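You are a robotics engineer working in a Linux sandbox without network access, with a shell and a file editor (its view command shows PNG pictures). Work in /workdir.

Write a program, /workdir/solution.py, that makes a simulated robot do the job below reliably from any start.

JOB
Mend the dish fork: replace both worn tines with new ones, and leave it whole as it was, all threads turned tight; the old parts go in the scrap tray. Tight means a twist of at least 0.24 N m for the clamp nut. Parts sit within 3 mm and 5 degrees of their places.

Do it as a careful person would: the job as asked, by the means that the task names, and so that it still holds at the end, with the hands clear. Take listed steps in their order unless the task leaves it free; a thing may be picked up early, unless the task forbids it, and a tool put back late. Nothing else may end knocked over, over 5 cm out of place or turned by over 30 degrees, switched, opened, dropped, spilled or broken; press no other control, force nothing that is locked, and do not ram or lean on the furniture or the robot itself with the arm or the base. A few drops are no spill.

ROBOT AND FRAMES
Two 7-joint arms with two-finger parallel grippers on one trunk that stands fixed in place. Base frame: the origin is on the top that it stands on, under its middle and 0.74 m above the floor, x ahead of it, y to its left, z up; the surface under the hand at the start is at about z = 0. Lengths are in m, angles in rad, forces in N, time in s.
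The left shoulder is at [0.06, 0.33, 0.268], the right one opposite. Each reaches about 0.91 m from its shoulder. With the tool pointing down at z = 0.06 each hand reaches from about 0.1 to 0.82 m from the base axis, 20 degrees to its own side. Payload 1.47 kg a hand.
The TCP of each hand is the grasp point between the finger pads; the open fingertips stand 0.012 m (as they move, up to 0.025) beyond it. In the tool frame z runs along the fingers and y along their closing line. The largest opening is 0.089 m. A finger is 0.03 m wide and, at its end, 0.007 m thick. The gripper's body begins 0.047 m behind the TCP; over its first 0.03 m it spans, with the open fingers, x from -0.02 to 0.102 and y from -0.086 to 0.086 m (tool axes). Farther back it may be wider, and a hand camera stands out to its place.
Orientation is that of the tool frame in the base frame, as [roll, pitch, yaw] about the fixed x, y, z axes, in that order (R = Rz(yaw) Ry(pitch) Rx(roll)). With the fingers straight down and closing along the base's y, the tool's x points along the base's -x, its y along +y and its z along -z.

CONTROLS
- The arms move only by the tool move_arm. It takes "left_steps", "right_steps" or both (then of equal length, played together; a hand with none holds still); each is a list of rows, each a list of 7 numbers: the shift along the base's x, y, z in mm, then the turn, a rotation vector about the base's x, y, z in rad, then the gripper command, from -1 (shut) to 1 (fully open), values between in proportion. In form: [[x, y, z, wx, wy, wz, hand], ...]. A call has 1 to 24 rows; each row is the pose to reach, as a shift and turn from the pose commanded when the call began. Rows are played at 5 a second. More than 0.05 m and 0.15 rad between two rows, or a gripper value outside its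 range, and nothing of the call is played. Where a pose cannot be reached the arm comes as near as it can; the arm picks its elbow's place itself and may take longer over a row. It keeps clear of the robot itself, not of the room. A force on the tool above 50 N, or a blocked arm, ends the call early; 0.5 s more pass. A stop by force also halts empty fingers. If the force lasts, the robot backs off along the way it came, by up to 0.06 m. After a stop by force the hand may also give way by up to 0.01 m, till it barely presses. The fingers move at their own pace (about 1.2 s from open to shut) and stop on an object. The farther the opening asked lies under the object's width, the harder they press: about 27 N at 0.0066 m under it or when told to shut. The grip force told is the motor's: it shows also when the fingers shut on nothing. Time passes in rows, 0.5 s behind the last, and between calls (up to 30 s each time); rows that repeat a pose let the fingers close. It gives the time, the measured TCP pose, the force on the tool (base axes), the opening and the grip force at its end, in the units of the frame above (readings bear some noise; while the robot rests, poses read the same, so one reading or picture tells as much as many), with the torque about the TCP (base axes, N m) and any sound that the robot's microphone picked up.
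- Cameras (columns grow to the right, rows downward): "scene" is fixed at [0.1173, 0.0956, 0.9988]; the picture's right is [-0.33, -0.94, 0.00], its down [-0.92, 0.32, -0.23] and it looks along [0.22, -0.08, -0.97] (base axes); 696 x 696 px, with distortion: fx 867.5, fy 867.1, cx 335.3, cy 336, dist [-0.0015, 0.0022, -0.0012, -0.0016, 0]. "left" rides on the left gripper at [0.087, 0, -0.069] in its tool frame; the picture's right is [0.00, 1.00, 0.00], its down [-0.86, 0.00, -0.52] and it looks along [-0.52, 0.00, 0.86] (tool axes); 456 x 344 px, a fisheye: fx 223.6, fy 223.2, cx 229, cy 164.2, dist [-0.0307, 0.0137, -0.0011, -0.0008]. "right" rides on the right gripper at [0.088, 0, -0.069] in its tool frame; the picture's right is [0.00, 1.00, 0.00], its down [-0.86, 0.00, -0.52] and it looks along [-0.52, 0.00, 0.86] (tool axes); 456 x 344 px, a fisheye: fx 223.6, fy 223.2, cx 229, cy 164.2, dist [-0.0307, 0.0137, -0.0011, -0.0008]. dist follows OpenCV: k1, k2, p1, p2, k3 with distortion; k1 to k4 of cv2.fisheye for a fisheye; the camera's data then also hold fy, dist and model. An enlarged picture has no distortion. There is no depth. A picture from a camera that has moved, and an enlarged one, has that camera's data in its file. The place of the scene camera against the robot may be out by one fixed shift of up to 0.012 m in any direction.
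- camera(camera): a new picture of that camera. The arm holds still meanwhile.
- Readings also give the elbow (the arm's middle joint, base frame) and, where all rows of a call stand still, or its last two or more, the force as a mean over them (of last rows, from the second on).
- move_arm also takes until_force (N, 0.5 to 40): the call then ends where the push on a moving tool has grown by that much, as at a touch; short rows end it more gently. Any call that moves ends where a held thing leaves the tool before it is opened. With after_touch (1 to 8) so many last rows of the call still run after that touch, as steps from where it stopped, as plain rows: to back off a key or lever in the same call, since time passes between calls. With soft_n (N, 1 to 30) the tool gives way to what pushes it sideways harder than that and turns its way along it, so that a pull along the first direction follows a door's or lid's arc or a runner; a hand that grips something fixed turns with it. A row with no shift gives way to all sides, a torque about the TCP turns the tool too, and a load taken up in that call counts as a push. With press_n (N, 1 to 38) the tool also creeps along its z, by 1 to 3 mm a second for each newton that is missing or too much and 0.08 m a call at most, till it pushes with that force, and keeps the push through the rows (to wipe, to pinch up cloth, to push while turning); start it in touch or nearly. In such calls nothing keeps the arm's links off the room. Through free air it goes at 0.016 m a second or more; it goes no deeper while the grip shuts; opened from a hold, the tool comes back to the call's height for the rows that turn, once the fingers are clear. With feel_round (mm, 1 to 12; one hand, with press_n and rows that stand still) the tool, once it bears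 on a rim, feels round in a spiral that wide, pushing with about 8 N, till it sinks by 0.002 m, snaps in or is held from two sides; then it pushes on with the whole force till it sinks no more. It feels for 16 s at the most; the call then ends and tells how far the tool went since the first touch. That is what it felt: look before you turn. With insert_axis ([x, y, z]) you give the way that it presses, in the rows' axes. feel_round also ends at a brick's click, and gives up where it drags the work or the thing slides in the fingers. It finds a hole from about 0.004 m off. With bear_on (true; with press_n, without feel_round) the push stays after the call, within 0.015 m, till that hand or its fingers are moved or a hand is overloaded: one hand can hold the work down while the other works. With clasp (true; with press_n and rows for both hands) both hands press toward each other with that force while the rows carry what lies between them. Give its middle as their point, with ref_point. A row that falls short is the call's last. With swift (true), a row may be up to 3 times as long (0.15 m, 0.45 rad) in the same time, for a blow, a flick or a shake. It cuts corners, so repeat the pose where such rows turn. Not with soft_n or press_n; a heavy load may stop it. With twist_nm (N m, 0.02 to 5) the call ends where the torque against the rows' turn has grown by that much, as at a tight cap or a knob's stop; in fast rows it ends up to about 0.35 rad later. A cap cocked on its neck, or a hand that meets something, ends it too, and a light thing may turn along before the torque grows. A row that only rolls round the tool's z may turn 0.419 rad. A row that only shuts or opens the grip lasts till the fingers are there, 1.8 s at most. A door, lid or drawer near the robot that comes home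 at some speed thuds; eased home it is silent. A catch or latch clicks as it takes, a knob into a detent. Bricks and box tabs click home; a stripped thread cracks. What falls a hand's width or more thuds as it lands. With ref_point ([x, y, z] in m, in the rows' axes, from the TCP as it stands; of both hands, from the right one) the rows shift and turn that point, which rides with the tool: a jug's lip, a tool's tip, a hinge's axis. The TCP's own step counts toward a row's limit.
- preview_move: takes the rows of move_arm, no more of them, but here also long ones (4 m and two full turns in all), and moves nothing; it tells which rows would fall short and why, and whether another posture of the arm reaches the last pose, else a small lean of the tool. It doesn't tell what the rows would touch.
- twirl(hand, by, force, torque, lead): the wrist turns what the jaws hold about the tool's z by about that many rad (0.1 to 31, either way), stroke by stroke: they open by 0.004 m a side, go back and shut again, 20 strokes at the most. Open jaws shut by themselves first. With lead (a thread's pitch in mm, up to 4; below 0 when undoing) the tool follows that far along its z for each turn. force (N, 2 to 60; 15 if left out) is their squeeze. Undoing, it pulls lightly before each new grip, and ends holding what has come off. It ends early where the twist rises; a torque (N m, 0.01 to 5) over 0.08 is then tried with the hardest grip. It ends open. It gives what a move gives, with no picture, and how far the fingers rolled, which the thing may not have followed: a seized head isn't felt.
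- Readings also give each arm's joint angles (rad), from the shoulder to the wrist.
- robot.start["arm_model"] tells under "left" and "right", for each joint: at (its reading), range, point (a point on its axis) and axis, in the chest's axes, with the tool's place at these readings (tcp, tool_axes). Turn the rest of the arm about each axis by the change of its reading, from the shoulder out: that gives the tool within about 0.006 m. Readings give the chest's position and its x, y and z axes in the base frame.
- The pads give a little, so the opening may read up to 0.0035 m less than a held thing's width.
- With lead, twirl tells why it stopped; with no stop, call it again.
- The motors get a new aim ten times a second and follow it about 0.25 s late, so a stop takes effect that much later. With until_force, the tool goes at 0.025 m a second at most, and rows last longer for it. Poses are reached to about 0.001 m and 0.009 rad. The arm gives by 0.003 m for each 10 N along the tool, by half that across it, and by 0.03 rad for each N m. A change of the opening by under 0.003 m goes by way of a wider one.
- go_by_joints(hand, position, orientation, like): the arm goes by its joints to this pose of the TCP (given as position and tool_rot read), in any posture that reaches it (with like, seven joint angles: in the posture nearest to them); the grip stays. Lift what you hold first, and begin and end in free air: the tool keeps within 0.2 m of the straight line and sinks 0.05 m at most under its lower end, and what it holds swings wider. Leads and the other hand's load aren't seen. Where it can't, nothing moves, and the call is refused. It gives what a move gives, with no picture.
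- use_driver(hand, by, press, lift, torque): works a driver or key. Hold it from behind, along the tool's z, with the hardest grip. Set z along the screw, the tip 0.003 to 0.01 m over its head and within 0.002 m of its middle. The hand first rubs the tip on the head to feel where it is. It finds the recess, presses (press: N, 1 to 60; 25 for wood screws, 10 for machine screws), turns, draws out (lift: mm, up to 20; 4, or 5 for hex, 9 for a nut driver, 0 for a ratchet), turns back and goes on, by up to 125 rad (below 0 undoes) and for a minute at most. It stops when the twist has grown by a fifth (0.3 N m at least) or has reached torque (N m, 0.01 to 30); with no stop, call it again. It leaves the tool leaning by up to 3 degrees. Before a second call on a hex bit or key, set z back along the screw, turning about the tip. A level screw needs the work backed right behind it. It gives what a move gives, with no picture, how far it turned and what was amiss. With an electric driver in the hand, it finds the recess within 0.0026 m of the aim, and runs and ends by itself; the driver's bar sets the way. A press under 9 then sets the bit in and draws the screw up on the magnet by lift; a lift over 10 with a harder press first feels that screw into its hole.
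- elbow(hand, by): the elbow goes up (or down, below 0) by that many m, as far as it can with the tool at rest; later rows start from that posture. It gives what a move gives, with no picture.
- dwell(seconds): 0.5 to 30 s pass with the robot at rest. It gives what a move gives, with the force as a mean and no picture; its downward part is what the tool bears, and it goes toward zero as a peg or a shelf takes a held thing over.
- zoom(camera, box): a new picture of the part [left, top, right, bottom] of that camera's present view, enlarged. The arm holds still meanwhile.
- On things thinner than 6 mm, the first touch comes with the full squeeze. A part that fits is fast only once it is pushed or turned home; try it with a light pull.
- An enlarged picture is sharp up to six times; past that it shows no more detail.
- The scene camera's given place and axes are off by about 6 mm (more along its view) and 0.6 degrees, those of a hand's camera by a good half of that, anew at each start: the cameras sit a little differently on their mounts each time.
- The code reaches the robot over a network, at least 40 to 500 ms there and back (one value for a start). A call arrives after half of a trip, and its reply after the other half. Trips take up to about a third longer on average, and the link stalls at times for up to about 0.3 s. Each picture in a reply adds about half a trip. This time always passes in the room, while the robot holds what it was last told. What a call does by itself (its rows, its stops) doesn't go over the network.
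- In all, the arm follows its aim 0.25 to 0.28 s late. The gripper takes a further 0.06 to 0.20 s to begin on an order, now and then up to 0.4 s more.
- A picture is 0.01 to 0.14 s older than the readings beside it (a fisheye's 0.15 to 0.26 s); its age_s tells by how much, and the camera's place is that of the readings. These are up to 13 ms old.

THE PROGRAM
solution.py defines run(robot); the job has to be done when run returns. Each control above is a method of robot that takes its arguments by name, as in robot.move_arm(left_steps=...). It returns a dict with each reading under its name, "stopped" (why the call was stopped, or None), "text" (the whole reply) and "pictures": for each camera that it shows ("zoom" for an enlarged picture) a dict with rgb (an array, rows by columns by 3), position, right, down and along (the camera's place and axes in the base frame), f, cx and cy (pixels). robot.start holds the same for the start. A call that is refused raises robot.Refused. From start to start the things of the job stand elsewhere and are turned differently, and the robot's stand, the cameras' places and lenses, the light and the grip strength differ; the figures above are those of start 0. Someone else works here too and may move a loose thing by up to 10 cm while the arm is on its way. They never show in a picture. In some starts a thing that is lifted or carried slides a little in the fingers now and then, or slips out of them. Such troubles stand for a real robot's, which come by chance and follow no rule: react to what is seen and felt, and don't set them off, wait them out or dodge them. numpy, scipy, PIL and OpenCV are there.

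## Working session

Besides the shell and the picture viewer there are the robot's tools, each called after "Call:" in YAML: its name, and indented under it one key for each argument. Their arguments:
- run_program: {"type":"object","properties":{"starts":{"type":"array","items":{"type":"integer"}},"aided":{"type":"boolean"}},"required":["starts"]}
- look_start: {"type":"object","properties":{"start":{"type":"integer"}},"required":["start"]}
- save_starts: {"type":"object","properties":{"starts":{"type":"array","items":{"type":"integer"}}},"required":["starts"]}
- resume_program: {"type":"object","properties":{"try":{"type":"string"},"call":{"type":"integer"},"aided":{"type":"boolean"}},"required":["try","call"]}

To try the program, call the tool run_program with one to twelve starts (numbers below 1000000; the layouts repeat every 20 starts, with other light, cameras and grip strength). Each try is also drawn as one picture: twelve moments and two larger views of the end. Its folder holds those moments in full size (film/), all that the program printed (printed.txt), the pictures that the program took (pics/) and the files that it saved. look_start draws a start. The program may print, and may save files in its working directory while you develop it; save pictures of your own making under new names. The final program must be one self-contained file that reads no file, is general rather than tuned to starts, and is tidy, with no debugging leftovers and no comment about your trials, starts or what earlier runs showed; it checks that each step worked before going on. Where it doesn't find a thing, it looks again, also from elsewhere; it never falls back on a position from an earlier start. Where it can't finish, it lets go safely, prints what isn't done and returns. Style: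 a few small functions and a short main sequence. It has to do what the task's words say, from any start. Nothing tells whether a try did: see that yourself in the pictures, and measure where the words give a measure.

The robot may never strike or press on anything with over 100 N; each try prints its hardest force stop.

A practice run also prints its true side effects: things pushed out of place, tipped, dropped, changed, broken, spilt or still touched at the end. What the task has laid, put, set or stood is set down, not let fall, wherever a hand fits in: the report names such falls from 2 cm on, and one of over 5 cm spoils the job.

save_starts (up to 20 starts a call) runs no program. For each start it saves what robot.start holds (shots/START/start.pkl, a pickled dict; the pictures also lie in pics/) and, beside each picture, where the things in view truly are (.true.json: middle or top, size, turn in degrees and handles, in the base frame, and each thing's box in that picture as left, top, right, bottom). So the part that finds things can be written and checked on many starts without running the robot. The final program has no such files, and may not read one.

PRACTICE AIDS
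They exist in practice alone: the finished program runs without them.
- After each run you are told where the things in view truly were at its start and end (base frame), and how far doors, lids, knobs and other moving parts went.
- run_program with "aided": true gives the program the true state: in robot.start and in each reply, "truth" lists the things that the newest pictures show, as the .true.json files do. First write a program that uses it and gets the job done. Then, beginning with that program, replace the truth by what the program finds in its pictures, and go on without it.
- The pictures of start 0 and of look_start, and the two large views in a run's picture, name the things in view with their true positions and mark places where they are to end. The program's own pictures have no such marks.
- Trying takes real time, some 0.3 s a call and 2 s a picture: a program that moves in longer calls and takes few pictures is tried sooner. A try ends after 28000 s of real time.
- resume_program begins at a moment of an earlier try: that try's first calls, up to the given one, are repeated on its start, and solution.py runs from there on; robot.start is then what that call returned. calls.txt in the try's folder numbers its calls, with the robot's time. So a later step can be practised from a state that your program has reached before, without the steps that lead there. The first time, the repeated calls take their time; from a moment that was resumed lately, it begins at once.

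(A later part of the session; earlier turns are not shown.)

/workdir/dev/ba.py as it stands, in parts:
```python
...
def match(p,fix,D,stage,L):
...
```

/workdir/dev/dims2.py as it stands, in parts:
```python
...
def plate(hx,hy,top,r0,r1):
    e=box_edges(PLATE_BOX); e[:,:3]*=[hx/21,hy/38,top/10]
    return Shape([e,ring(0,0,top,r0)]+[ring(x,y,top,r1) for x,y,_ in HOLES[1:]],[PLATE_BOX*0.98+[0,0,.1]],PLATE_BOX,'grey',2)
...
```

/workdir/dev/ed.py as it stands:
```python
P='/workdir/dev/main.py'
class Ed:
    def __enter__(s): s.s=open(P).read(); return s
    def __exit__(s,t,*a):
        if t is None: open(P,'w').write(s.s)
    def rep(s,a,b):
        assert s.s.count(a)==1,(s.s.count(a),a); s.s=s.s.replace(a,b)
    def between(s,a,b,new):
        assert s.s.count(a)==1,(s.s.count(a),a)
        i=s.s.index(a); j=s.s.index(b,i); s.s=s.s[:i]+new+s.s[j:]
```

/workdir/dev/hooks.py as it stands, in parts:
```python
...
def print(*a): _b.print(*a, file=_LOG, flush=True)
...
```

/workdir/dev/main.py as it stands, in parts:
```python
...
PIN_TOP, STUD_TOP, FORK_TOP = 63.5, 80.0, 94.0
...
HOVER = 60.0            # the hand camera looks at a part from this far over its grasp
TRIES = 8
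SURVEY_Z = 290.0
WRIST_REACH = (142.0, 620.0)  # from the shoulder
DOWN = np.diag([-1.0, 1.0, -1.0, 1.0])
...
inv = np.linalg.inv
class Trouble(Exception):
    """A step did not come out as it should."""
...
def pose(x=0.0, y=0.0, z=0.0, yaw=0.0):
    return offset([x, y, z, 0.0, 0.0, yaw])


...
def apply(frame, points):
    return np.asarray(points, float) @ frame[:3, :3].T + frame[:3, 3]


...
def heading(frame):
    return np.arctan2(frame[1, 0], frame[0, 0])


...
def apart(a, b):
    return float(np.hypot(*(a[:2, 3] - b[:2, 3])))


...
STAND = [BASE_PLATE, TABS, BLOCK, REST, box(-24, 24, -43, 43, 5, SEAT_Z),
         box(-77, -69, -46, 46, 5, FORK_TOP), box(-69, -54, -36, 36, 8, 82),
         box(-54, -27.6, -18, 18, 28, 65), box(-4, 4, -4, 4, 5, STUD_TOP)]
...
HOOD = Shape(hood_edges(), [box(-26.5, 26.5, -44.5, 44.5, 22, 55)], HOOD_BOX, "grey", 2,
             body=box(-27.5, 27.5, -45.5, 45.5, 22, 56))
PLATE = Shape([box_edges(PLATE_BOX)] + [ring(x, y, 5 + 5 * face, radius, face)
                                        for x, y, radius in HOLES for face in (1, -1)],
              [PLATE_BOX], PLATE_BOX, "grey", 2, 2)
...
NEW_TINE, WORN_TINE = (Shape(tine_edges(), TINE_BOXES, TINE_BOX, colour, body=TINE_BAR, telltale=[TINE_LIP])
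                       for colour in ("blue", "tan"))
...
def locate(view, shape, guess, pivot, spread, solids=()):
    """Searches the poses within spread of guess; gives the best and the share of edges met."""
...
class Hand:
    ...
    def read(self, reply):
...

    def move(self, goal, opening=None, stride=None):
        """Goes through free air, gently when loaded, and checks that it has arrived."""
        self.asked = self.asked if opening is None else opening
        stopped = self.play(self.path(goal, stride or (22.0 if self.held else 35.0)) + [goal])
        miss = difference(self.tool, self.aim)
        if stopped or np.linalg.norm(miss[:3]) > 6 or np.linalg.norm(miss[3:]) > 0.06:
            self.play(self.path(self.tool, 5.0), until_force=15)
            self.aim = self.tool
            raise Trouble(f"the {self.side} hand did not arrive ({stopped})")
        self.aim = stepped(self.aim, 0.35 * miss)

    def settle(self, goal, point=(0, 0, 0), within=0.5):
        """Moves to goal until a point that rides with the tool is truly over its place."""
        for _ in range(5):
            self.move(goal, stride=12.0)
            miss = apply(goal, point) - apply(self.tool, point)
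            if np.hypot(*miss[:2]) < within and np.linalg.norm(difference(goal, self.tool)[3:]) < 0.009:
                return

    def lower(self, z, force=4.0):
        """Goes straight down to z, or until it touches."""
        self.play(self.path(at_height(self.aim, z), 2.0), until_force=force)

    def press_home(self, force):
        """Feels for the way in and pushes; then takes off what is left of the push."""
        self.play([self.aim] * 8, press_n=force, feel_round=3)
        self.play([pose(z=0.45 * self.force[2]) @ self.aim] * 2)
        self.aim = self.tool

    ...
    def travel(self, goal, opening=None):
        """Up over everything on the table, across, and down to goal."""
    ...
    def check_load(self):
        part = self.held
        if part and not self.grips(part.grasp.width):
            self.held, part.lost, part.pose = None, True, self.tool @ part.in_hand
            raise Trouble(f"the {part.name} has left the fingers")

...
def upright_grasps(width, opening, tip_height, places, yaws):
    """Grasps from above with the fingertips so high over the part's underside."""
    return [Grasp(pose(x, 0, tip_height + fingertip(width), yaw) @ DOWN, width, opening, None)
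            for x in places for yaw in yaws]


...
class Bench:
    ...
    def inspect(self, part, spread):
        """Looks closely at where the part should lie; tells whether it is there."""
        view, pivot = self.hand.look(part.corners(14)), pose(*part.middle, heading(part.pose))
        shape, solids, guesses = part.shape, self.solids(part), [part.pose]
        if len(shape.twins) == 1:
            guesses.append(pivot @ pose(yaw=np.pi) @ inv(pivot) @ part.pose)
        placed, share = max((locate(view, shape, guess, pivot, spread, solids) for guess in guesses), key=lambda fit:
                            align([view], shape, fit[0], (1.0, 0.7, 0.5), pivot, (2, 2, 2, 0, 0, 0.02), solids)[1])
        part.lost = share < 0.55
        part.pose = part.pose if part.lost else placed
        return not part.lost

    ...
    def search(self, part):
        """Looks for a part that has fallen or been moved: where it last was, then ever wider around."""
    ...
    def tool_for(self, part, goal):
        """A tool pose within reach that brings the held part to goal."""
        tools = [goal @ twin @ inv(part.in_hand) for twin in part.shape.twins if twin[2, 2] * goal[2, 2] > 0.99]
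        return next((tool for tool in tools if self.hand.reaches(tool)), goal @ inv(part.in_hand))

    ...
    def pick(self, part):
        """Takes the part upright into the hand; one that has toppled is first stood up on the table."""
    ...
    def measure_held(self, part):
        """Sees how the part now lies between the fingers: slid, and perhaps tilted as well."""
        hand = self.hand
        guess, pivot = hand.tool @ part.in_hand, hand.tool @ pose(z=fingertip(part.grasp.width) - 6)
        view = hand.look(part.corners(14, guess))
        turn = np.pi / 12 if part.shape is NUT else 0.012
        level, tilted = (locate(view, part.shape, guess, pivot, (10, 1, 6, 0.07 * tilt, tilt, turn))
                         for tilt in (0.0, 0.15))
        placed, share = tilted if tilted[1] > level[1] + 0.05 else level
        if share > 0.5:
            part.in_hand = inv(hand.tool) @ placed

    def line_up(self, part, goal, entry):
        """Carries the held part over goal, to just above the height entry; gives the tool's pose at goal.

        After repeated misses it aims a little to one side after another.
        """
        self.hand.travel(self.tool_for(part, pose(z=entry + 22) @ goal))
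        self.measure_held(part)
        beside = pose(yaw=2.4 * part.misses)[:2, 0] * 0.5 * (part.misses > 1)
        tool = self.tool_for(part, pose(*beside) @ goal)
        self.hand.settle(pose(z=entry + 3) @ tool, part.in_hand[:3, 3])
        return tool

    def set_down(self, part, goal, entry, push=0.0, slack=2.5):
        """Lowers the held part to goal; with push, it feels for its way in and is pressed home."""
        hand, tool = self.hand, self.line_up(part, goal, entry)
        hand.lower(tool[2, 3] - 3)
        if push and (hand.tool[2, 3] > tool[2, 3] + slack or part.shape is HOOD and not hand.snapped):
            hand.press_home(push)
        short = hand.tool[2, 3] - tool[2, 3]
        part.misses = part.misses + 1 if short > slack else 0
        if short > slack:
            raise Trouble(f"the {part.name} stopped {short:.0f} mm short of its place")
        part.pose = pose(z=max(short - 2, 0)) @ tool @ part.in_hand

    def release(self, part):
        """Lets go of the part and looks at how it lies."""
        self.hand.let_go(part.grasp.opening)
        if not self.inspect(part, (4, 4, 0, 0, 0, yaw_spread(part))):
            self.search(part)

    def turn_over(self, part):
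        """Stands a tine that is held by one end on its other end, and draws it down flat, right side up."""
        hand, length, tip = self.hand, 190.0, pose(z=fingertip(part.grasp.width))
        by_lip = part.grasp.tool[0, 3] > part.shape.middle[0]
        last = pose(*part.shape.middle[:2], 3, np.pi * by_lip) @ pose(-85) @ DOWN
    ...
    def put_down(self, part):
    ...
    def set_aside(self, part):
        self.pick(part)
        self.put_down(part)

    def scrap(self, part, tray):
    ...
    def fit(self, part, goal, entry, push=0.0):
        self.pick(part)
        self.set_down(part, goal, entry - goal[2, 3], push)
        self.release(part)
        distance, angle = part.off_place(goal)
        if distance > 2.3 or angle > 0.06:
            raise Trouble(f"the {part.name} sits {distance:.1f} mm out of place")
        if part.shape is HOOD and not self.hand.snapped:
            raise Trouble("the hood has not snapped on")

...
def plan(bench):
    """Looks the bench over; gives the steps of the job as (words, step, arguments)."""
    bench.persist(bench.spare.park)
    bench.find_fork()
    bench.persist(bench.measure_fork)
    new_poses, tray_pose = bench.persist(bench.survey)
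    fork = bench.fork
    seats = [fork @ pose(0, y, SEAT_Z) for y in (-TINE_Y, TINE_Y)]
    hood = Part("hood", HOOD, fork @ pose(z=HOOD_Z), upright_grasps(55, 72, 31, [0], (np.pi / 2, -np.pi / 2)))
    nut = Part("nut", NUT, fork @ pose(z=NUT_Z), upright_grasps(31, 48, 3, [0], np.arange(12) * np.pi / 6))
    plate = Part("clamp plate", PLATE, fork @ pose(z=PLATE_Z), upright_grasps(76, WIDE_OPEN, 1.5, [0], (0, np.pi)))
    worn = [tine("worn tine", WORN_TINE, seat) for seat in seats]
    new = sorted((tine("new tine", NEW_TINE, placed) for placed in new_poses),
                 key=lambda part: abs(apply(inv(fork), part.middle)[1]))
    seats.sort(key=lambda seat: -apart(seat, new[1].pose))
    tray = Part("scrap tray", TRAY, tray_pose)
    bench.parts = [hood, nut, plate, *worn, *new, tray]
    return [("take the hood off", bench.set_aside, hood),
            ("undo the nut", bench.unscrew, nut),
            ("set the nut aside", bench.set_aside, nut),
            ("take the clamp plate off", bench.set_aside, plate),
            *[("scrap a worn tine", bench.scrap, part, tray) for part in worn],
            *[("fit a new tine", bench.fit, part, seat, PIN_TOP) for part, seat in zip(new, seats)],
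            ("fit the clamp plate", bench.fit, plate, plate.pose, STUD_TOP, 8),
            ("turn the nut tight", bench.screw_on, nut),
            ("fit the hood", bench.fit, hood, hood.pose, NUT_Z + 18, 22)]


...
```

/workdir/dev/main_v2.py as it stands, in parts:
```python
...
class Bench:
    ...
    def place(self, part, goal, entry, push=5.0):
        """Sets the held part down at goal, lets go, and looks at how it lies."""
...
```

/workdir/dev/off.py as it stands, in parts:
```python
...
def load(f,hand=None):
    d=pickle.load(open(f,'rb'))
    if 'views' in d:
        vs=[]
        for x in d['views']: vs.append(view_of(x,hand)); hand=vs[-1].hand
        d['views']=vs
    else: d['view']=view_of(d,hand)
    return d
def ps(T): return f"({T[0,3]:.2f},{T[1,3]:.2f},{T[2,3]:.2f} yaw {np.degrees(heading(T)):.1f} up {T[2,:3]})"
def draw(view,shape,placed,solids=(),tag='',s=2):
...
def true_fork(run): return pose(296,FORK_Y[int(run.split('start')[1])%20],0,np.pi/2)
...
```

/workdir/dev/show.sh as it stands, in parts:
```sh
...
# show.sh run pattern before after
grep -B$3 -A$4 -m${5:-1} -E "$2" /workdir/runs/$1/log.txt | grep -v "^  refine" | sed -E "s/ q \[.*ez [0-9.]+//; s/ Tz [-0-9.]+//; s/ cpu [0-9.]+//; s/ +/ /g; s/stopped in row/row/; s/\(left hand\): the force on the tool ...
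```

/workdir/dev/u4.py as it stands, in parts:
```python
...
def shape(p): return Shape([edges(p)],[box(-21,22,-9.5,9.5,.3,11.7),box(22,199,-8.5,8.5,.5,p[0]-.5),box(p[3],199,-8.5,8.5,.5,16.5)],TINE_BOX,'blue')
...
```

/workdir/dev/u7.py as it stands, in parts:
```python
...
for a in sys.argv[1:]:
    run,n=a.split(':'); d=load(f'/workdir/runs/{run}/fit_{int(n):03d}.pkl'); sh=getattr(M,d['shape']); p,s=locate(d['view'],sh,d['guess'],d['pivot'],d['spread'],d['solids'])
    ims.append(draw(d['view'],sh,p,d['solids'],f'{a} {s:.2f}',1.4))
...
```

```bash
cd /workdir/dev && cat > v4.py <<'EOF'
from off import *
def tool_of(l):
    m=re.search(r'l \[(.*?)\] rot (\S+) (\S+) (\S+)',l); T=pose(*map(float,m[1].split())); T[:3,:3]=Rotation.from_euler('xyz',[np.pi+float(m[2]),float(m[3]),float(m[4])]).as_matrix(); return T
for run in sorted(sum((glob.glob(f'/workdir/runs/{r}_*') for r in sys.argv[1:]),[])):
    L=open(run+'/log.txt').read().split('\n'); F=true_fork(run); out=[]; on=False; fits=[]; tools=[]
    for l in L:
        if l.startswith('fit new tine'): on=True
        if l.startswith('fit clamp'): on=False
        if l.startswith('set_down'): fits=[]
        m=re.match(r'  fit (\d+) NEW',l)
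        if m and on: fits.append(pickle.load(open(f'{run}/fit_{int(m[1]):03d}.pkl','rb')))
        if ' move l ' in l:
            tools.append(tool_of(l))
            if on and "'until_force': 4.0" in l and len(fits)==2 and fits[0]['held']:
                d=fits[1] if fits[1]['share']>fits[0]['share']+0.05 else fits[0]; ih=inv(d['gripper'][0])@d['placed']
                a,b=(inv(F)@t@ih for t in tools[-2:]); 
                if abs(abs(a[1,3])-26)>5 or abs(a[0,3])>5: continue
                s=np.sign(a[1,3]); gx=apply(inv(ih),[0,0,0])
                out.append(f"{'ok ' if b[2,3]<48 else 'MISS'}{'+' if s>0 else '-'}g{gx[0]:.0f}({a[0,3]:+.1f},{a[1,3]-26*s:+.1f})>({b[0,3]:+.1f},{b[1,3]-26*s:+.1f})"); fits=[]
    print(run[-3:],' '.join(out))
EOF
python v4.py 024 025; cd ..; python - <<'EOF'
import cv2,numpy as np
a=[cv2.imread(f'runs/025_start208/fit_0{c}.jpg') for c in (37,39)]+[cv2.imread('runs/025_start217/fit_055.jpg')]
h=400; cv2.imwrite('tmp/m.jpg',np.hstack([cv2.resize(x,(int(x.shape[1]*h/x.shape[0]),h)) for x in a]))
EOF
```

```text
102 ok +g69(+0.9,-0.1)>(-0.4,+0.1) ok -g72(+0.6,+0.2)>(-0.0,+0.3)
106 
107 ok +g71(-0.0,-0.4)>(+0.1,-0.1) ok -g69(+0.1,-0.5)>(-0.7,-0.8)
109 ok -g71(+0.3,-0.1)>(+0.1,+0.7) MISS+g70(-0.1,+0.1)>(-0.6,-0.7) ok +g70(+0.9,+0.6)>(-0.3,-0.7)
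110 ok -g70(+0.4,+1.5)>(-0.4,+1.0) ok +g69(+0.1,-0.1)>(-0.2,-0.3)
111 ok +g69(-0.4,-0.2)>(-0.3,-0.3) ok -g136(-0.2,-0.1)>(-1.0,-0.3)
112 ok +g84(+0.6,+0.3)>(-0.1,+0.9) ok -g70(+0.3,-0.4)>(-0.4,+0.2)
113 ok +g68(-0.1,+0.2)>(-0.5,-0.5) ok -g70(-0.1,+0.7)>(+0.2,+0.5)
114 MISS-g69(+0.6,+0.2)>(+0.8,+0.3) ok -g70(+0.1,+0.3)>(-0.2,-0.6) ok +g122(+0.6,-0.1)>(+0.7,-0.4)
115 ok +g71(-0.1,-0.2)>(-0.1,-0.2) ok -g123(+0.2,+0.0)>(-0.5,-0.7)
118 MISS+g71(-0.2,+1.0)>(-0.4,+0.4) ok +g71(-0.0,+0.4)>(+1.0,+0.7) ok -g69(-0.2,+0.2)>(+0.2,-0.7)
119 ok +g71(+0.2,+0.1)>(-0.1,+0.1) ok -g69(-0.4,-0.2)>(-0.9,-0.1)
200 ok +g70(+0.1,+0.4)>(-0.3,-0.3) ok -g69(-0.0,+0.3)>(+0.3,+0.1)
201 ok +g70(+0.1,+0.8)>(+0.4,-0.4) ok -g70(-0.5,-0.0)>(+0.3,+0.1)
203 ok +g147(-0.1,-0.1)>(+0.2,+0.3) ok -g71(-0.4,+0.0)>(-0.2,+0.1)
204 ok +g70(-0.1,+0.4)>(-0.7,-0.4) ok -g70(+0.2,+0.4)>(+0.4,-0.7)
205 ok +g71(+0.2,-0.1)>(-0.3,+0.0) ok -g69(+0.3,-0.3)>(-0.4,-0.9)
206 ok +g71(-0.0,-0.3)>(-0.7,-0.2) ok -g70(-0.3,+0.0)>(-0.8,-0.4)
208 ok +g72(+0.4,+0.1)>(+0.4,-0.3) ok +g70(-0.0,+0.0)>(-0.2,-0.6) ok -g70(+0.2,+0.5)>(-0.0,+0.2)
210 ok -g71(+0.1,-1.1)>(-0.3,-0.9) ok +g68(+0.1,+0.5)>(-0.3,-0.6)
212 ok +g84(+0.2,+0.1)>(+0.2,-0.3) ok -g70(+0.3,+0.6)>(+0.4,+0.3)
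213 ok +g71(+0.2,-0.2)>(-0.5,-0.2) MISS-g71(-0.3,-0.3)>(-0.8,-0.2) ok -g71(-0.1,-0.4)>(-0.7,-0.2)
216 MISS+g71(+0.3,-0.8)>(-0.4,-0.2) ok +g71(+0.0,+0.6)>(+0.2,+0.2) MISS-g70(-0.1,-0.1)>(-1.2,-0.6) ok -g70(+0.2,+0.0)>(+1.0,+0.2)
217 ok +g55(+0.0,-0.1)>(+0.2,+0.1) MISS-g56(-0.2,+0.4)>(-0.2,+0.4) MISS-g56(-0.4,+0.6)>(-0.3,+0.7) MISS-g56(-0.5,+0.1)>(-0.4,-0.2) MISS-g56(+0.1,+0.4)>(+0.2,-0.4) MISS-g56(+0.0,+0.9)>(-0.2,+0.9) MISS-g56(-0.1,-0.4)>(-0.7,-0.1) ok -g56(+0.1,+0.4)>(+0.8,-0.5)
```

View /workdir/tmp/m.jpg

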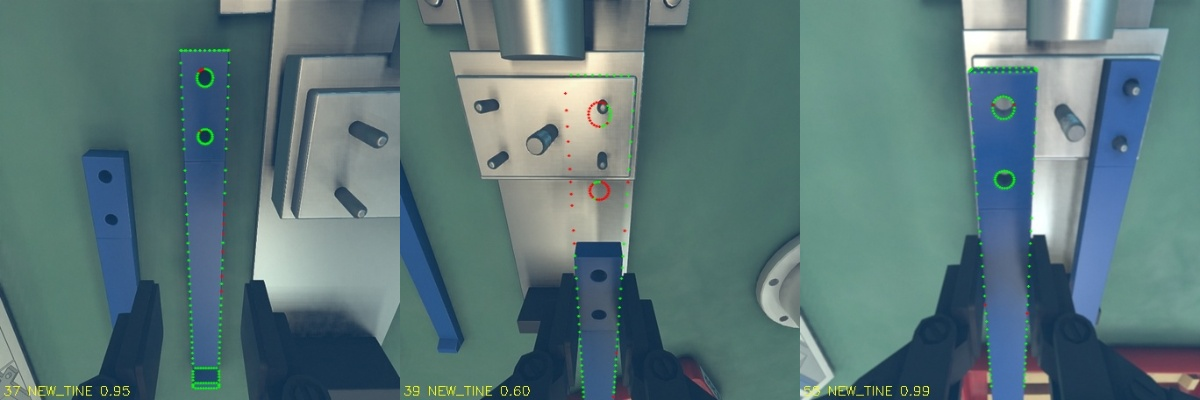

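```bash
cd /workdir && for s in 217 208 201 216 204; do echo == $s; grep -E "^OK" runs/025_start$s/log.txt | tr '\n' ' '; echo; sed -n '/^screw_on/,/^OK nut/p' runs/025_start$s/log.txt | grep -E "twir|until_force': 4|press_n" | sed -E "s/ q \[.*ez [0-9.]+//; s/\{.*\}//; s/ +/ /g" | cut -c1-190; done; ls runs/025_start217 | grep -v "^fit_\|^hunt_\|^trouble"; cat runs/025_start217/printed.txt | head
```

```text
== 217
OK new tine 0.7 0.3 OK new tine 1.2 0.1 OK clamp plate 0.8 0.1 OK nut z 68.0 OK hood 0.4 0.1 
 #284 732s move l [296.8 199.4 107.2] rot 0.004 -0.005 -0.524 o 31.1 g 27 F [0.2, 1.0, 0.6] Tz 0.01 ['stopped in row 4 (left hand): the force on the tool changed ']
 #285 737s move l [296.4 200. 102. ] rot -0.004 0.000 -0.525 o 31.1 g 27 F [-1.1, 1.2, -0.4] Tz 0.03 ['the left tool went since the first touch: [-0.0009, 0.0008, -0.0048]', 'stopped in row 
 #287 804s twir l [295.9 200.2 98.3] rot -0.004 -0.004 2.257 o 46.1 g 0 F [-0.3, 0.4, -0.1] Tz -0.03 ['fingers rolled: 19.199', 'strokes: 7']
 #288 868s twir l [296.2 199.7 95.8] rot -0.009 0.011 2.243 o 47.0 g 0 F [0.2, -0.2, -0.5] Tz 0.02 ['fingers rolled: 15.708', 'strokes: 6']
 #289 903s twir l [295.9 199.9 94.5] rot 0.011 -0.003 -1.178 o 47.0 g 0 F [-0.2, -0.8, 0.4] Tz 0.01 ['fingers rolled: 3.194', 'strokes: 4', 'stopped: the twist at the wrist rose to the torqu
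== 208
OK new tine 1.1 0.1 OK new tine 1.1 0.3 OK clamp plate 0.4 1.9 OK nut z 66.8 OK hood 0.2 0.2 
 #227 603s move l [295.9 199.9 102.5] rot 0.002 -0.002 -1.042 o 30.8 g 23 F [0.3, 0.4, 1.5] Tz 0.02 ['stopped in row 6 (left hand): the force on the tool changed ']
 #228 668s twir l [295.9 200.3 98.3] rot 0.006 -0.007 2.262 o 47.3 g 0 F [0.2, -0.7, -0.4] Tz 0.03 ['fingers rolled: 18.675', 'strokes: 7']
 #229 732s twir l [296.1 200.3 93.9] rot 0.009 -0.006 2.253 o 46.7 g 0 F [0.0, -0.4, 0.2] Tz -0.01 ['fingers rolled: 15.708', 'strokes: 6']
 #230 793s twir l [295.9 200.2 92.1] rot -0.000 0.005 0.792 o 46.3 g 0 F [0.1, 0.4, -0.4] Tz 0.0 ['fingers rolled: 7.33', 'strokes: 7', 'stopped: the twist at the wrist rose to the torque as
== 201
OK new tine 0.5 0.1 OK new tine 1.1 0.3 OK clamp plate 1.6 0.0 OK nut z 66.6 OK hood 0.2 0.2 
 #250 647s move l [295.6 -99.7 102.9] rot 0.004 0.005 -1.051 o 30.7 g 28 F [0.1, -0.4, 0.4] Tz -0.02 ['stops so far: 1, the hardest at 50 N', 'stopped in row 6 (left hand): the force on the 
 #251 712s twir l [295.7 -99.8 99.2] rot -0.009 -0.004 1.909 o 47.0 g 0 F [0.7, -0.7, 0.4] Tz 0.0 ['stops so far: 1, the hardest at 50 N', 'fingers rolled: 19.024', 'strokes: 7']
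 #252 775s twir l [ 296.3 -100.8 95.8] rot 0.004 0.005 1.904 o 47.0 g 0 F [-0.8, 0.1, 0.5] Tz -0.02 ['stops so far: 1, the hardest at 50 N', 'fingers rolled: 15.708', 'strokes: 6']
 #253 811s twir l [ 296.2 -100.3 94.8] rot -0.003 -0.007 -0.752 o 47.0 g 0 F [-0.5, 0.6, 0.3] Tz 0.0 ['stops so far: 1, the hardest at 50 N', 'fingers rolled: 3.613', 'strokes: 4', 'stopped:
== 216
OK new tine 0.7 0.2 OK new tine 0.9 0.0 OK clamp plate 1.0 0.2 OK nut z 67.3 OK hood 0.6 0.2 
 #247 639s move l [295.8 100.3 101.3] rot -0.002 0.000 -1.044 o 30.9 g 24 F [-0.7, 1.3, 0.6] Tz -0.02 ['stopped in row 6 (left hand): the force on the tool changed ']
 #248 704s twir l [296.4 100. 97.4] rot 0.011 -0.011 2.625 o 46.9 g 0 F [-0.6, -0.4, 0.0] Tz -0.01 ['fingers rolled: 18.326', 'strokes: 7']
 #249 768s twir l [295.7 100.2 94.6] rot 0.002 -0.012 2.791 o 46.1 g 0 F [-0.7, -0.8, 0.4] Tz 0.0 ['fingers rolled: 15.533', 'strokes: 6']
 #250 803s twir l [296.1 99.9 93.8] rot 0.006 0.012 -0.653 o 47.0 g 0 F [-0.6, 0.5, 0.1] Tz -0.01 ['fingers rolled: 4.084', 'strokes: 4', 'stopped: the twist at the wrist rose to the torque 
== 204
OK new tine 0.7 0.2 OK new tine 0.6 0.1 OK clamp plate 0.6 0.1 OK nut z 67.0 OK hood 0.2 0.4 
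 #199 539s move l [296.4 99.7 101.9] rot -0.007 0.002 -1.045 o 30.7 g 21 F [-0.3, 0.2, 0.7] Tz -0.02 ['stopped in row 6 (left hand): the force on the tool changed ']
 #200 604s twir l [296.1 100. 98.2] rot -0.002 -0.006 2.786 o 47.3 g 0 F [-0.1, 1.0, 0.1] Tz 0.0 ['fingers rolled: 18.151', 'strokes: 7']
 #201 667s twir l [296.1 99.7 95.1] rot -0.018 -0.002 2.778 o 47.3 g 0 F [0.2, 0.1, -0.2] Tz 0.01 ['fingers rolled: 15.708', 'strokes: 6']
 #202 711s twir l [296.2 100.1 92.9] rot 0.007 0.000 0.340 o 47.3 g 0 F [0.8, -0.2, 0.2] Tz -0.03 ['fingers rolled: 4.084', 'strokes: 5', 'stopped: the twist at the wrist rose to the torque 
calls.txt
film
film.png
log.txt
pics
printed.txt
solution.py
```

```bash
cd /workdir/dev && cat > v5.py <<'EOF'
from off import *
for run in sys.argv[1:]:
    run='/workdir/runs/'+run; F=true_fork(run); L=open(run+'/log.txt').read(); L=L[L.index('fit clamp plate'):]; out=[]
    for n,name in re.findall(r'  fit (\d+) (\w+)',L):
        d=load(f'{run}/fit_{int(n):03d}.pkl')
        if apart(d['placed'],F)>10 or (d['held'] and d['spread'][4]>0): continue
        r=[]
        for y in (-26,26):
            g=F@pose(0,y,45); sol=[(F,STAND),(d['placed'],getattr(M,name).boxes)]+([] if name=='PLATE' else [(F@pose(z=57),PLATE.boxes)])
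            p,s=locate(d['view'],NEW_TINE,g,g,(0.8,1.5,0,0,0,0.07),sol); q=inv(g)@p; r.append(f'{np.degrees(heading(q)):+.1f}/{apply(q,[89,0,0])[1]:+.1f}({s:.1f})')
        out.append(f"{name[:2]}{'h' if d['held'] else ''} "+' '.join(r))
    print(run[-3:],' | '.join(out),flush=True)
EOF
python v5.py 025_start217 025_start208 025_start216 025_start201 025_start204 025_start213
```

```text
217 PLh -0.2/-1.0(0.8) -0.4/-0.7(0.9) | PL -1.8/-2.7(1.0) -1.4/-1.9(1.0) | NUh -2.0/-2.4(1.0) -1.6/-1.6(0.9) | NU -1.7/-2.2(1.0) -1.2/-1.4(0.9) | HOh -1.7/-2.3(0.8) -1.5/-1.8(1.0) | HO +0.0/+0.0(0.0) -1.3/-1.4(0.9)
208 PLh +0.2/+0.3(0.8) -0.2/-0.9(0.8) | PL -1.3/-1.3(1.0) -0.4/-0.8(1.0) | NUh -1.3/-1.1(1.0) -0.5/-0.9(0.7) | NU +0.0/+0.0(0.0) +0.0/+0.0(0.0) | HOh -1.1/-1.4(0.9) -0.7/-1.5(1.0) | HO +0.0/+0.0(0.0) -0.6/-1.1(0.9)
216 PLh -0.1/-0.5(0.9) -0.2/-0.6(0.8) | PL +0.0/+0.0(0.0) +0.0/+0.0(0.0) | NUh +0.5/+0.9(1.0) -2.0/-3.6(0.8) | NU +0.6/+0.9(0.9) +0.6/+1.2(1.0) | HOh +0.5/+0.8(0.9) +0.7/+1.1(0.9) | HO +0.0/+0.0(0.0) +0.8/+1.1(0.9)
201 PLh -0.3/-0.9(0.9) -0.1/-0.5(0.8) | PL -0.7/-1.2(1.0) -0.6/-1.0(0.9) | NUh -0.4/-0.8(1.0) -0.8/-1.1(0.8) | NU -0.4/-0.8(1.0) -0.7/-1.0(1.0) | HOh -0.5/-1.1(0.9) -0.8/-1.3(1.0) | HO +0.0/+0.0(0.0) -0.6/-1.3(1.0)
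204 PLh -0.0/-0.7(0.7) -0.0/-0.6(0.7) | PL -0.0/-0.8(0.9) +0.2/-0.3(1.0) | NUh -0.1/-0.6(1.0) -0.6/+0.1(0.7) | NU +0.0/+0.0(0.0) +0.0/+0.0(0.0) | HOh +0.1/-0.5(0.9) +0.0/-0.6(1.0) | HO +0.0/+0.0(0.0) -0.0/-0.5(1.0)
213 PLh -0.2/-0.7(0.9) -0.4/-0.8(0.8) | PL -0.3/-0.9(1.0) -0.6/-0.9(0.8) | NUh -0.3/-0.4(0.9) -0.8/-0.5(0.7) | NU -0.0/-0.2(1.0) -0.7/-0.7(0.8) | HOh -0.2/-1.1(0.8) -0.7/-1.3(1.0) | HO +0.0/+0.0(0.0) -0.3/-1.1(0.9)
```

```bash
cd /workdir && for s in 217 208 201 216 204; do echo == $s; sed -n '/^fit clamp plate/,/^OK clamp/p' runs/025_start$s/log.txt | sed -n '/^set_down/,$p' | grep -v "^set_down" | tail -n 9 | sed -E "s/ q \[.*ez [0-9.]+//; s/ +/ /g; s/move l//; s/up \[[^]]*\]//; s/cpu.*//; s/'stops so far[^']*'//" | cut -c1-200 | grep -v "^OK"; done
```

```text
== 217
 #260 676s  [295.9 200.1 100.8] rot 0.002 -0.004 -1.569 o 76.2 g 26 F [-0.2, -1.0, -1.4] Tz -0.03 
 #261 678s  [296.6 200.4 97.9] rot 0.002 -0.004 -1.569 o 76.2 g 27 F [0.7, -0.6, -0.9] Tz 0.02 {'until_force': 4.0} ['stopped in row 4 (left hand): the force on the tool changed ']
 #262 697s  [296.8 199.5 73.9] rot -0.009 0.012 -1.564 o 76.2 g 27 F [-4.0, 1.0, 6.2] Tz -0.01 {'press_n': 8, 'feel_round': 3} ['the left tool went since the first touch: [0.0001, -0.0005, -0.0012]']
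 #263 698s  [296.9 199.7 74.4] rot -0.002 0.014 -1.566 o 76.2 g 26 F [-0.5, 2.7, -1.1] Tz -0.09 
 down clamp plate short -0.5
 #264 700s  [298. 198.2 75.3] rot 0.004 0.007 -1.566 o 88.8 g 0 F [-0.1, -0.3, -0.6] Tz -0.01 
 #265 702s  [298.5 198.7 134.6] rot 0.006 0.007 -1.566 o 88.8 g 0 F [-0.9, 0.3, -0.2] Tz 0.0 
 fit 74 PLATE (296.5,199.9,57.0 yaw 90.0 ) share 0.97 d [ 0.81 -0.03 -0. 0. 0. 0.09] 
== 208
 #205 556s  [296. 199.3 102. ] rot 0.002 0.003 -1.571 o 75.7 g 24 F [-0.6, -0.2, -1.2] Tz 0.02 
 #206 559s  [296.6 199.8 83.8] rot 0.002 0.003 -1.571 o 75.7 g 24 F [-1.6, -0.4, -1.4] Tz -0.02 {'until_force': 4.0} ['stopped in row 11 (left hand): the force on the tool changed']
 #207 574s  [295.6 200. 72.3] rot 0.002 -0.005 -1.606 o 75.7 g 24 F [-0.4, -1.0, 0.2] Tz 0.02 {'press_n': 8, 'feel_round': 3} ['the left tool went since the first touch: [-0.0012, 0.0002, -0.0036]', '
 #208 575s  [295.6 200. 72.3] rot 0.002 -0.005 -1.606 o 75.7 g 24 F [-0.4, -0.7, 0.0] Tz -0.03 
 down clamp plate short -3.2
 #209 576s  [295.6 200. 72.2] rot 0.002 -0.005 -1.606 o 88.7 g 0 F [0.6, 0.4, 1.1] Tz 0.01 
 #210 578s  [294.8 200.3 132.3] rot 0.004 -0.005 -1.606 o 88.7 g 0 F [0.0, -1.1, -0.7] Tz -0.01 
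 fit 60 PLATE (295.4,200.2,57.0 yaw 88.0 ) share 0.99 d [-0.33 0.15 0. 0. -0. -1.87] 
== 201
 #224 592s  [296.7 -97.5 105.1] rot -0.001 -0.053 -1.574 o 75.9 g 27 F [-0.6, -0.5, -0.8] Tz -0.03 []
 #225 593s  [296.8 -96.9 100.6] rot -0.002 -0.051 -1.576 o 75.9 g 28 F [-2.5, 0.2, -0.5] Tz -0.02 {'until_force': 4.0} [, 'stopped in row 5 (left hand): the force on the tool changed ']
 #226 612s  [296.2 -96.2 77.7] rot 0.002 -0.058 -1.571 o 75.9 g 28 F [0.6, 0.1, 0.2] Tz -0.01 {'press_n': 8, 'feel_round': 3} ['the left tool went since the first touch: [-0.0007, 0.0012, -0.0012]', ,
 #227 613s  [295.6 -96.4 77.9] rot 0.002 -0.058 -1.571 o 75.9 g 28 F [-0.1, -0.2, -0.8] Tz 0.02 []
 down clamp plate short -1.1
 #228 614s  [295.5 -96.2 77.6] rot 0.002 -0.058 -1.571 o 88.7 g 0 F [0.2, -0.5, 0.1] Tz -0.01 []
 #229 616s  [296.2 -91.4 137.7] rot 0.002 -0.058 -1.571 o 88.7 g 0 F [0.6, 1.2, -0.7] Tz -0.03 []
 fit 59 PLATE (294.8,-99.0,57.0 yaw 90.0 ) share 0.97 d [-1.21 1.05 0. -0. -0. -0. ] 
== 216
 #220 582s  [295.5 99.4 100.7] rot -0.002 -0.006 1.569 o 75.8 g 24 F [0.3, -0.4, -0.4] Tz 0.02 
 #221 584s  [296.8 99.3 97. ] rot -0.002 -0.006 1.569 o 75.8 g 24 F [0.1, 0.1, -0.1] Tz 0.01 {'until_force': 4.0} ['stopped in row 4 (left hand): the force on the tool changed ']
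 #222 601s  [296.4 99.5 73.3] rot 0.005 -0.002 1.567 o 75.8 g 24 F [0.8, -0.2, 0.3] Tz 0.03 {'press_n': 8, 'feel_round': 3} ['the left tool went since the first touch: [-0.0003, 0.0002, -0.0014]', 'st
 #223 602s  [296.4 99.5 73.3] rot 0.006 -0.002 1.569 o 75.8 g 24 F [-1.3, -0.1, 0.1] Tz 0.0 
 down clamp plate short -1.5
 #224 603s  [296.4 99.5 73.3] rot 0.006 -0.002 1.569 o 88.6 g 0 F [0.4, 0.5, 0.4] Tz 0.02 
 #225 605s  [296.9 100.2 134.4] rot 0.006 0.000 1.569 o 88.6 g 0 F [-0.4, -0.1, 0.3] Tz -0.01 
 fit 63 PLATE (296.7,100.7,57.0 yaw 89.8 ) share 0.98 d [ 0.82 0.53 0. 0. 0. -0.21] 
== 204
 fit 53 PLATE (295.9,100.1,102.3 yaw 90.1 ) share 1.00 d [ 0.09 -0.06 0.39 0.15 -0.04 0.02] 
 #177 504s  [295.5 101. 101.3] rot 0.006 -0.002 -1.576 o 75.9 g 21 F [0.2, 0.1, -1.7] Tz -0.01 
 #178 505s  [296.5 100. 101.4] rot 0.006 -0.002 -1.567 o 75.9 g 21 F [-0.3, 0.5, -1.0] Tz 0.0 
 #179 509s  [296.5 99.8 75.6] rot 0.004 0.000 -1.567 o 75.9 g 21 F [0.9, 0.5, 0.1] Tz 0.08 {'until_force': 4.0} ['stopped in row 15 (left hand): the force on the tool changed']
 down clamp plate short 0.4
 #180 510s  [296.5 99.8 75.5] rot 0.004 0.000 -1.567 o 88.9 g 0 F [0.0, 0.0, -0.6] Tz -0.04 
 #181 512s  [295.7 99.6 135.5] rot 0.006 -0.002 -1.567 o 88.9 g 0 F [-0.4, 0.2, 0.5] Tz 0.01 
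 fit 54 PLATE (296.4,99.8,57.0 yaw 90.2 ) share 1.00 d [ 0.47 -0.3 0. 0. 0. 0.13] 
```

```bash
cd /workdir/dev && python - <<'EOF'
from ed import Ed
with Ed() as e:
    e.rep('''TRIES = 8
''','''TRIES = 8
PROBES = [(0.0, 0.0)] + [(0.8 * np.cos(a), 0.8 * np.sin(a)) for a in np.radians([0, 120, 240, 60, 180, 300])]
''')
    e.rep('''    def move(self, goal, opening=None, stride=None):''','''    def move(self, goal, opening=None, stride=None, **options):''')
    e.rep('''(22.0 if self.held else 35.0)) + [goal])''','''(22.0 if self.held else 35.0)) + [goal], **options)''')
    e.rep('''        """Moves to goal until a point that rides with the tool is truly over its place."""
        for _ in range(5):
            self.move(goal, stride=12.0)
''','''        """Moves warily to goal until a point that rides with the tool is truly over its place."""
        for _ in range(5):
            self.move(goal, stride=5.0, until_force=12)
''')
    e.rep('''            self.held, part.lost, part.pose = None, True, self.tool @ part.in_hand
''','''            self.held, self.asked = None, part.grasp.opening
            part.lost, part.pose = True, self.tool @ part.in_hand
''')
    e.rep("part.lost = share < 0.55","part.lost = share < 0.68")
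    e.rep('''        placed, share = tilted if tilted[1] > level[1] + 0.05 else level
        if share > 0.5:
            part.in_hand = inv(hand.tool) @ placed
''','''        placed, share = tilted if tilted[1] > level[1] + 0.05 else level
        if share < 0.75:
            along = locate(view, part.shape, guess, pivot, (100, 1, 3, 0, 0, turn))[0]
            placed, share = max((placed, share), locate(view, part.shape, along, pivot, (10, 1, 12, 0.07, 0.15, turn)),
                                key=lambda fit: fit[1])
        if share > 0.5:
            part.in_hand = inv(hand.tool) @ placed
''')
    e.between('''    def line_up(self''','''    def release(self''','''    def set_down(self, part, goal, entry, push=0.0, slack=2.5):
        """Carries the held part over goal and lowers it from just above the height entry.

        Where it stops short, it is tried a little to each side or, with push, feels its way in.
        """
        hand = self.hand
        hand.travel(self.tool_for(part, pose(z=entry + 22) @ goal))
        self.measure_held(part)
        tool = self.tool_for(part, goal)
        for beside in PROBES[:1 if push or slack > 2.5 else None]:
            hand.settle(pose(*beside, entry + 3) @ tool, part.in_hand[:3, 3])
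            hand.lower(tool[2, 3] - 3)
            if push and (hand.tool[2, 3] > tool[2, 3] + slack or part.shape is HOOD and not hand.snapped):
                hand.press_home(push)
            short = hand.tool[2, 3] - tool[2, 3]
            if short < slack:
                part.pose, part.misses = pose(z=max(short - 2, 0)) @ tool @ part.in_hand, 0
                return
        part.misses += 1
        raise Trouble(f"the {part.name} stopped {short:.0f} mm short of its place")

''')
    e.rep('''        self.pick(part)
        self.set_down(part, goal, entry - goal[2, 3], push)
''','''        """Puts a part in its place on the fork; one that keeps missing is laid down and grasped anew."""
        if self.hand.held is part and part.misses > 1:
            self.put_down(part)
        self.pick(part)
        self.set_down(part, goal, entry - goal[2, 3], push)
''')
    e.rep("if distance > 2.3 or angle > 0.06","if distance > 2.0 or angle > 0.05")
    e.rep("bench.fit, plate, plate.pose, STUD_TOP, 8)","bench.fit, plate, plate.pose, STUD_TOP)")
    e.rep("upright_grasps(31, 48, 3, [0]","upright_grasps(31, 48, 4.5, [0]")
EOF
cat > v6.py <<'EOF'
from off import *
for f in sys.argv[1:]:
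    d=load('/workdir/runs/'+f); v=d['view']; sh=getattr(M,d['shape']); turn=0.012
    a=locate(v,sh,d['guess'],d['pivot'],(100,1,3,0,0,turn)); b=locate(v,sh,a[0],d['pivot'],(10,1,12,0.07,0.15,turn))
    print(ps(d['guess']),d['share'],ps(a[0]),a[1],ps(b[0]),b[1]); cv2.imwrite('/workdir/tmp/m_%s.jpg'%d['shape'],draw(v,sh,b[0],s=1))
EOF
python v6.py 025_start208/fit_039.pkl 024_start110/fit_091.pkl; grep -h "^OK clamp" ../runs/02[45]*/log.txt | cut -d' ' -f4,5 | tr '\n' '|'; grep -h "^OK hood" ../runs/02[45]*/log.txt | cut -d' ' -f3,4 | tr '\n' '|'
```

```text
(270.75,200.36,85.56 yaw 90.0 up [ 0. -0.  1.]) 0.5966386554621849 (271.40,261.36,85.90 yaw 90.1 up [ 0. -0.  1.]) 0.9649122807017544 (271.42,261.55,85.79 yaw 90.2 up [ 0.01 -0.    1.  ]) 0.9649122807017544
(295.75,-99.86,37.00 yaw 90.0 up [0. 0. 1.]) 1.0 (296.10,-100.11,36.90 yaw 90.2 up [0. 0. 1.]) 1.0 (295.94,-100.05,36.85 yaw 90.2 up [0.   0.02 1.  ]) 1.0
0.5 0.1|0.4 0.4|0.6 0.1|0.7 0.1|0.5 0.2|0.7 0.2|0.8 0.1|0.8 0.4|0.6 0.1|0.8 0.2|0.3 0.1|0.1 0.0|1.6 0.0|0.6 0.1|0.6 0.1|0.1 0.1|0.7 0.1|0.4 1.9|1.6 0.2|0.2 0.1|0.5 0.0|1.0 0.2|0.8 0.1|0.4 0.6|0.5 0.1|0.3 0.1|0.3 0.0|0.7 0.2|0.2 0.2|0.2 0.0|0.2 0.4|0.4 0.0|0.3 0.1|0.2 0.2|0.8 0.2|0.5 0.1|0.1 0.1|0.6 0.2|0.4 0.1|
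```

```bash
cd /workdir; ls; ls dev; wc -l dev/main.py dev/hooks.py
```

```text
dev
pics
runs
shots
solution.py
start0
tmp
ba.py
bias.py
cal.py
col.py
dims.py
dims2.py
dropper.py
e1.py
e10.py
e2.py
e3.py
e4.py
e5.py
e6.py
e7.py
e8.py
e9.py
ed.py
h1.py
h2.py
hb.py
hooks.py
hset.py
lib0.py
main.py
main_v1.py
main_v2.py
main_v3.py
main_v4.py
main_v5.py
mc.py
mont.py
off.py
off_v2.py
ortho.py
show.sh
slipper.py
sum.sh
t1.py
t2.py
u1.py
u2.py
u3.py
u4.py
u5.py
u6.py
u7.py
u8.py
u9.py
v1.py
v2.py
v3.py
v4.py
v5.py
v6.py
 1327 dev/main.py
   97 dev/hooks.py
 1424 total
```

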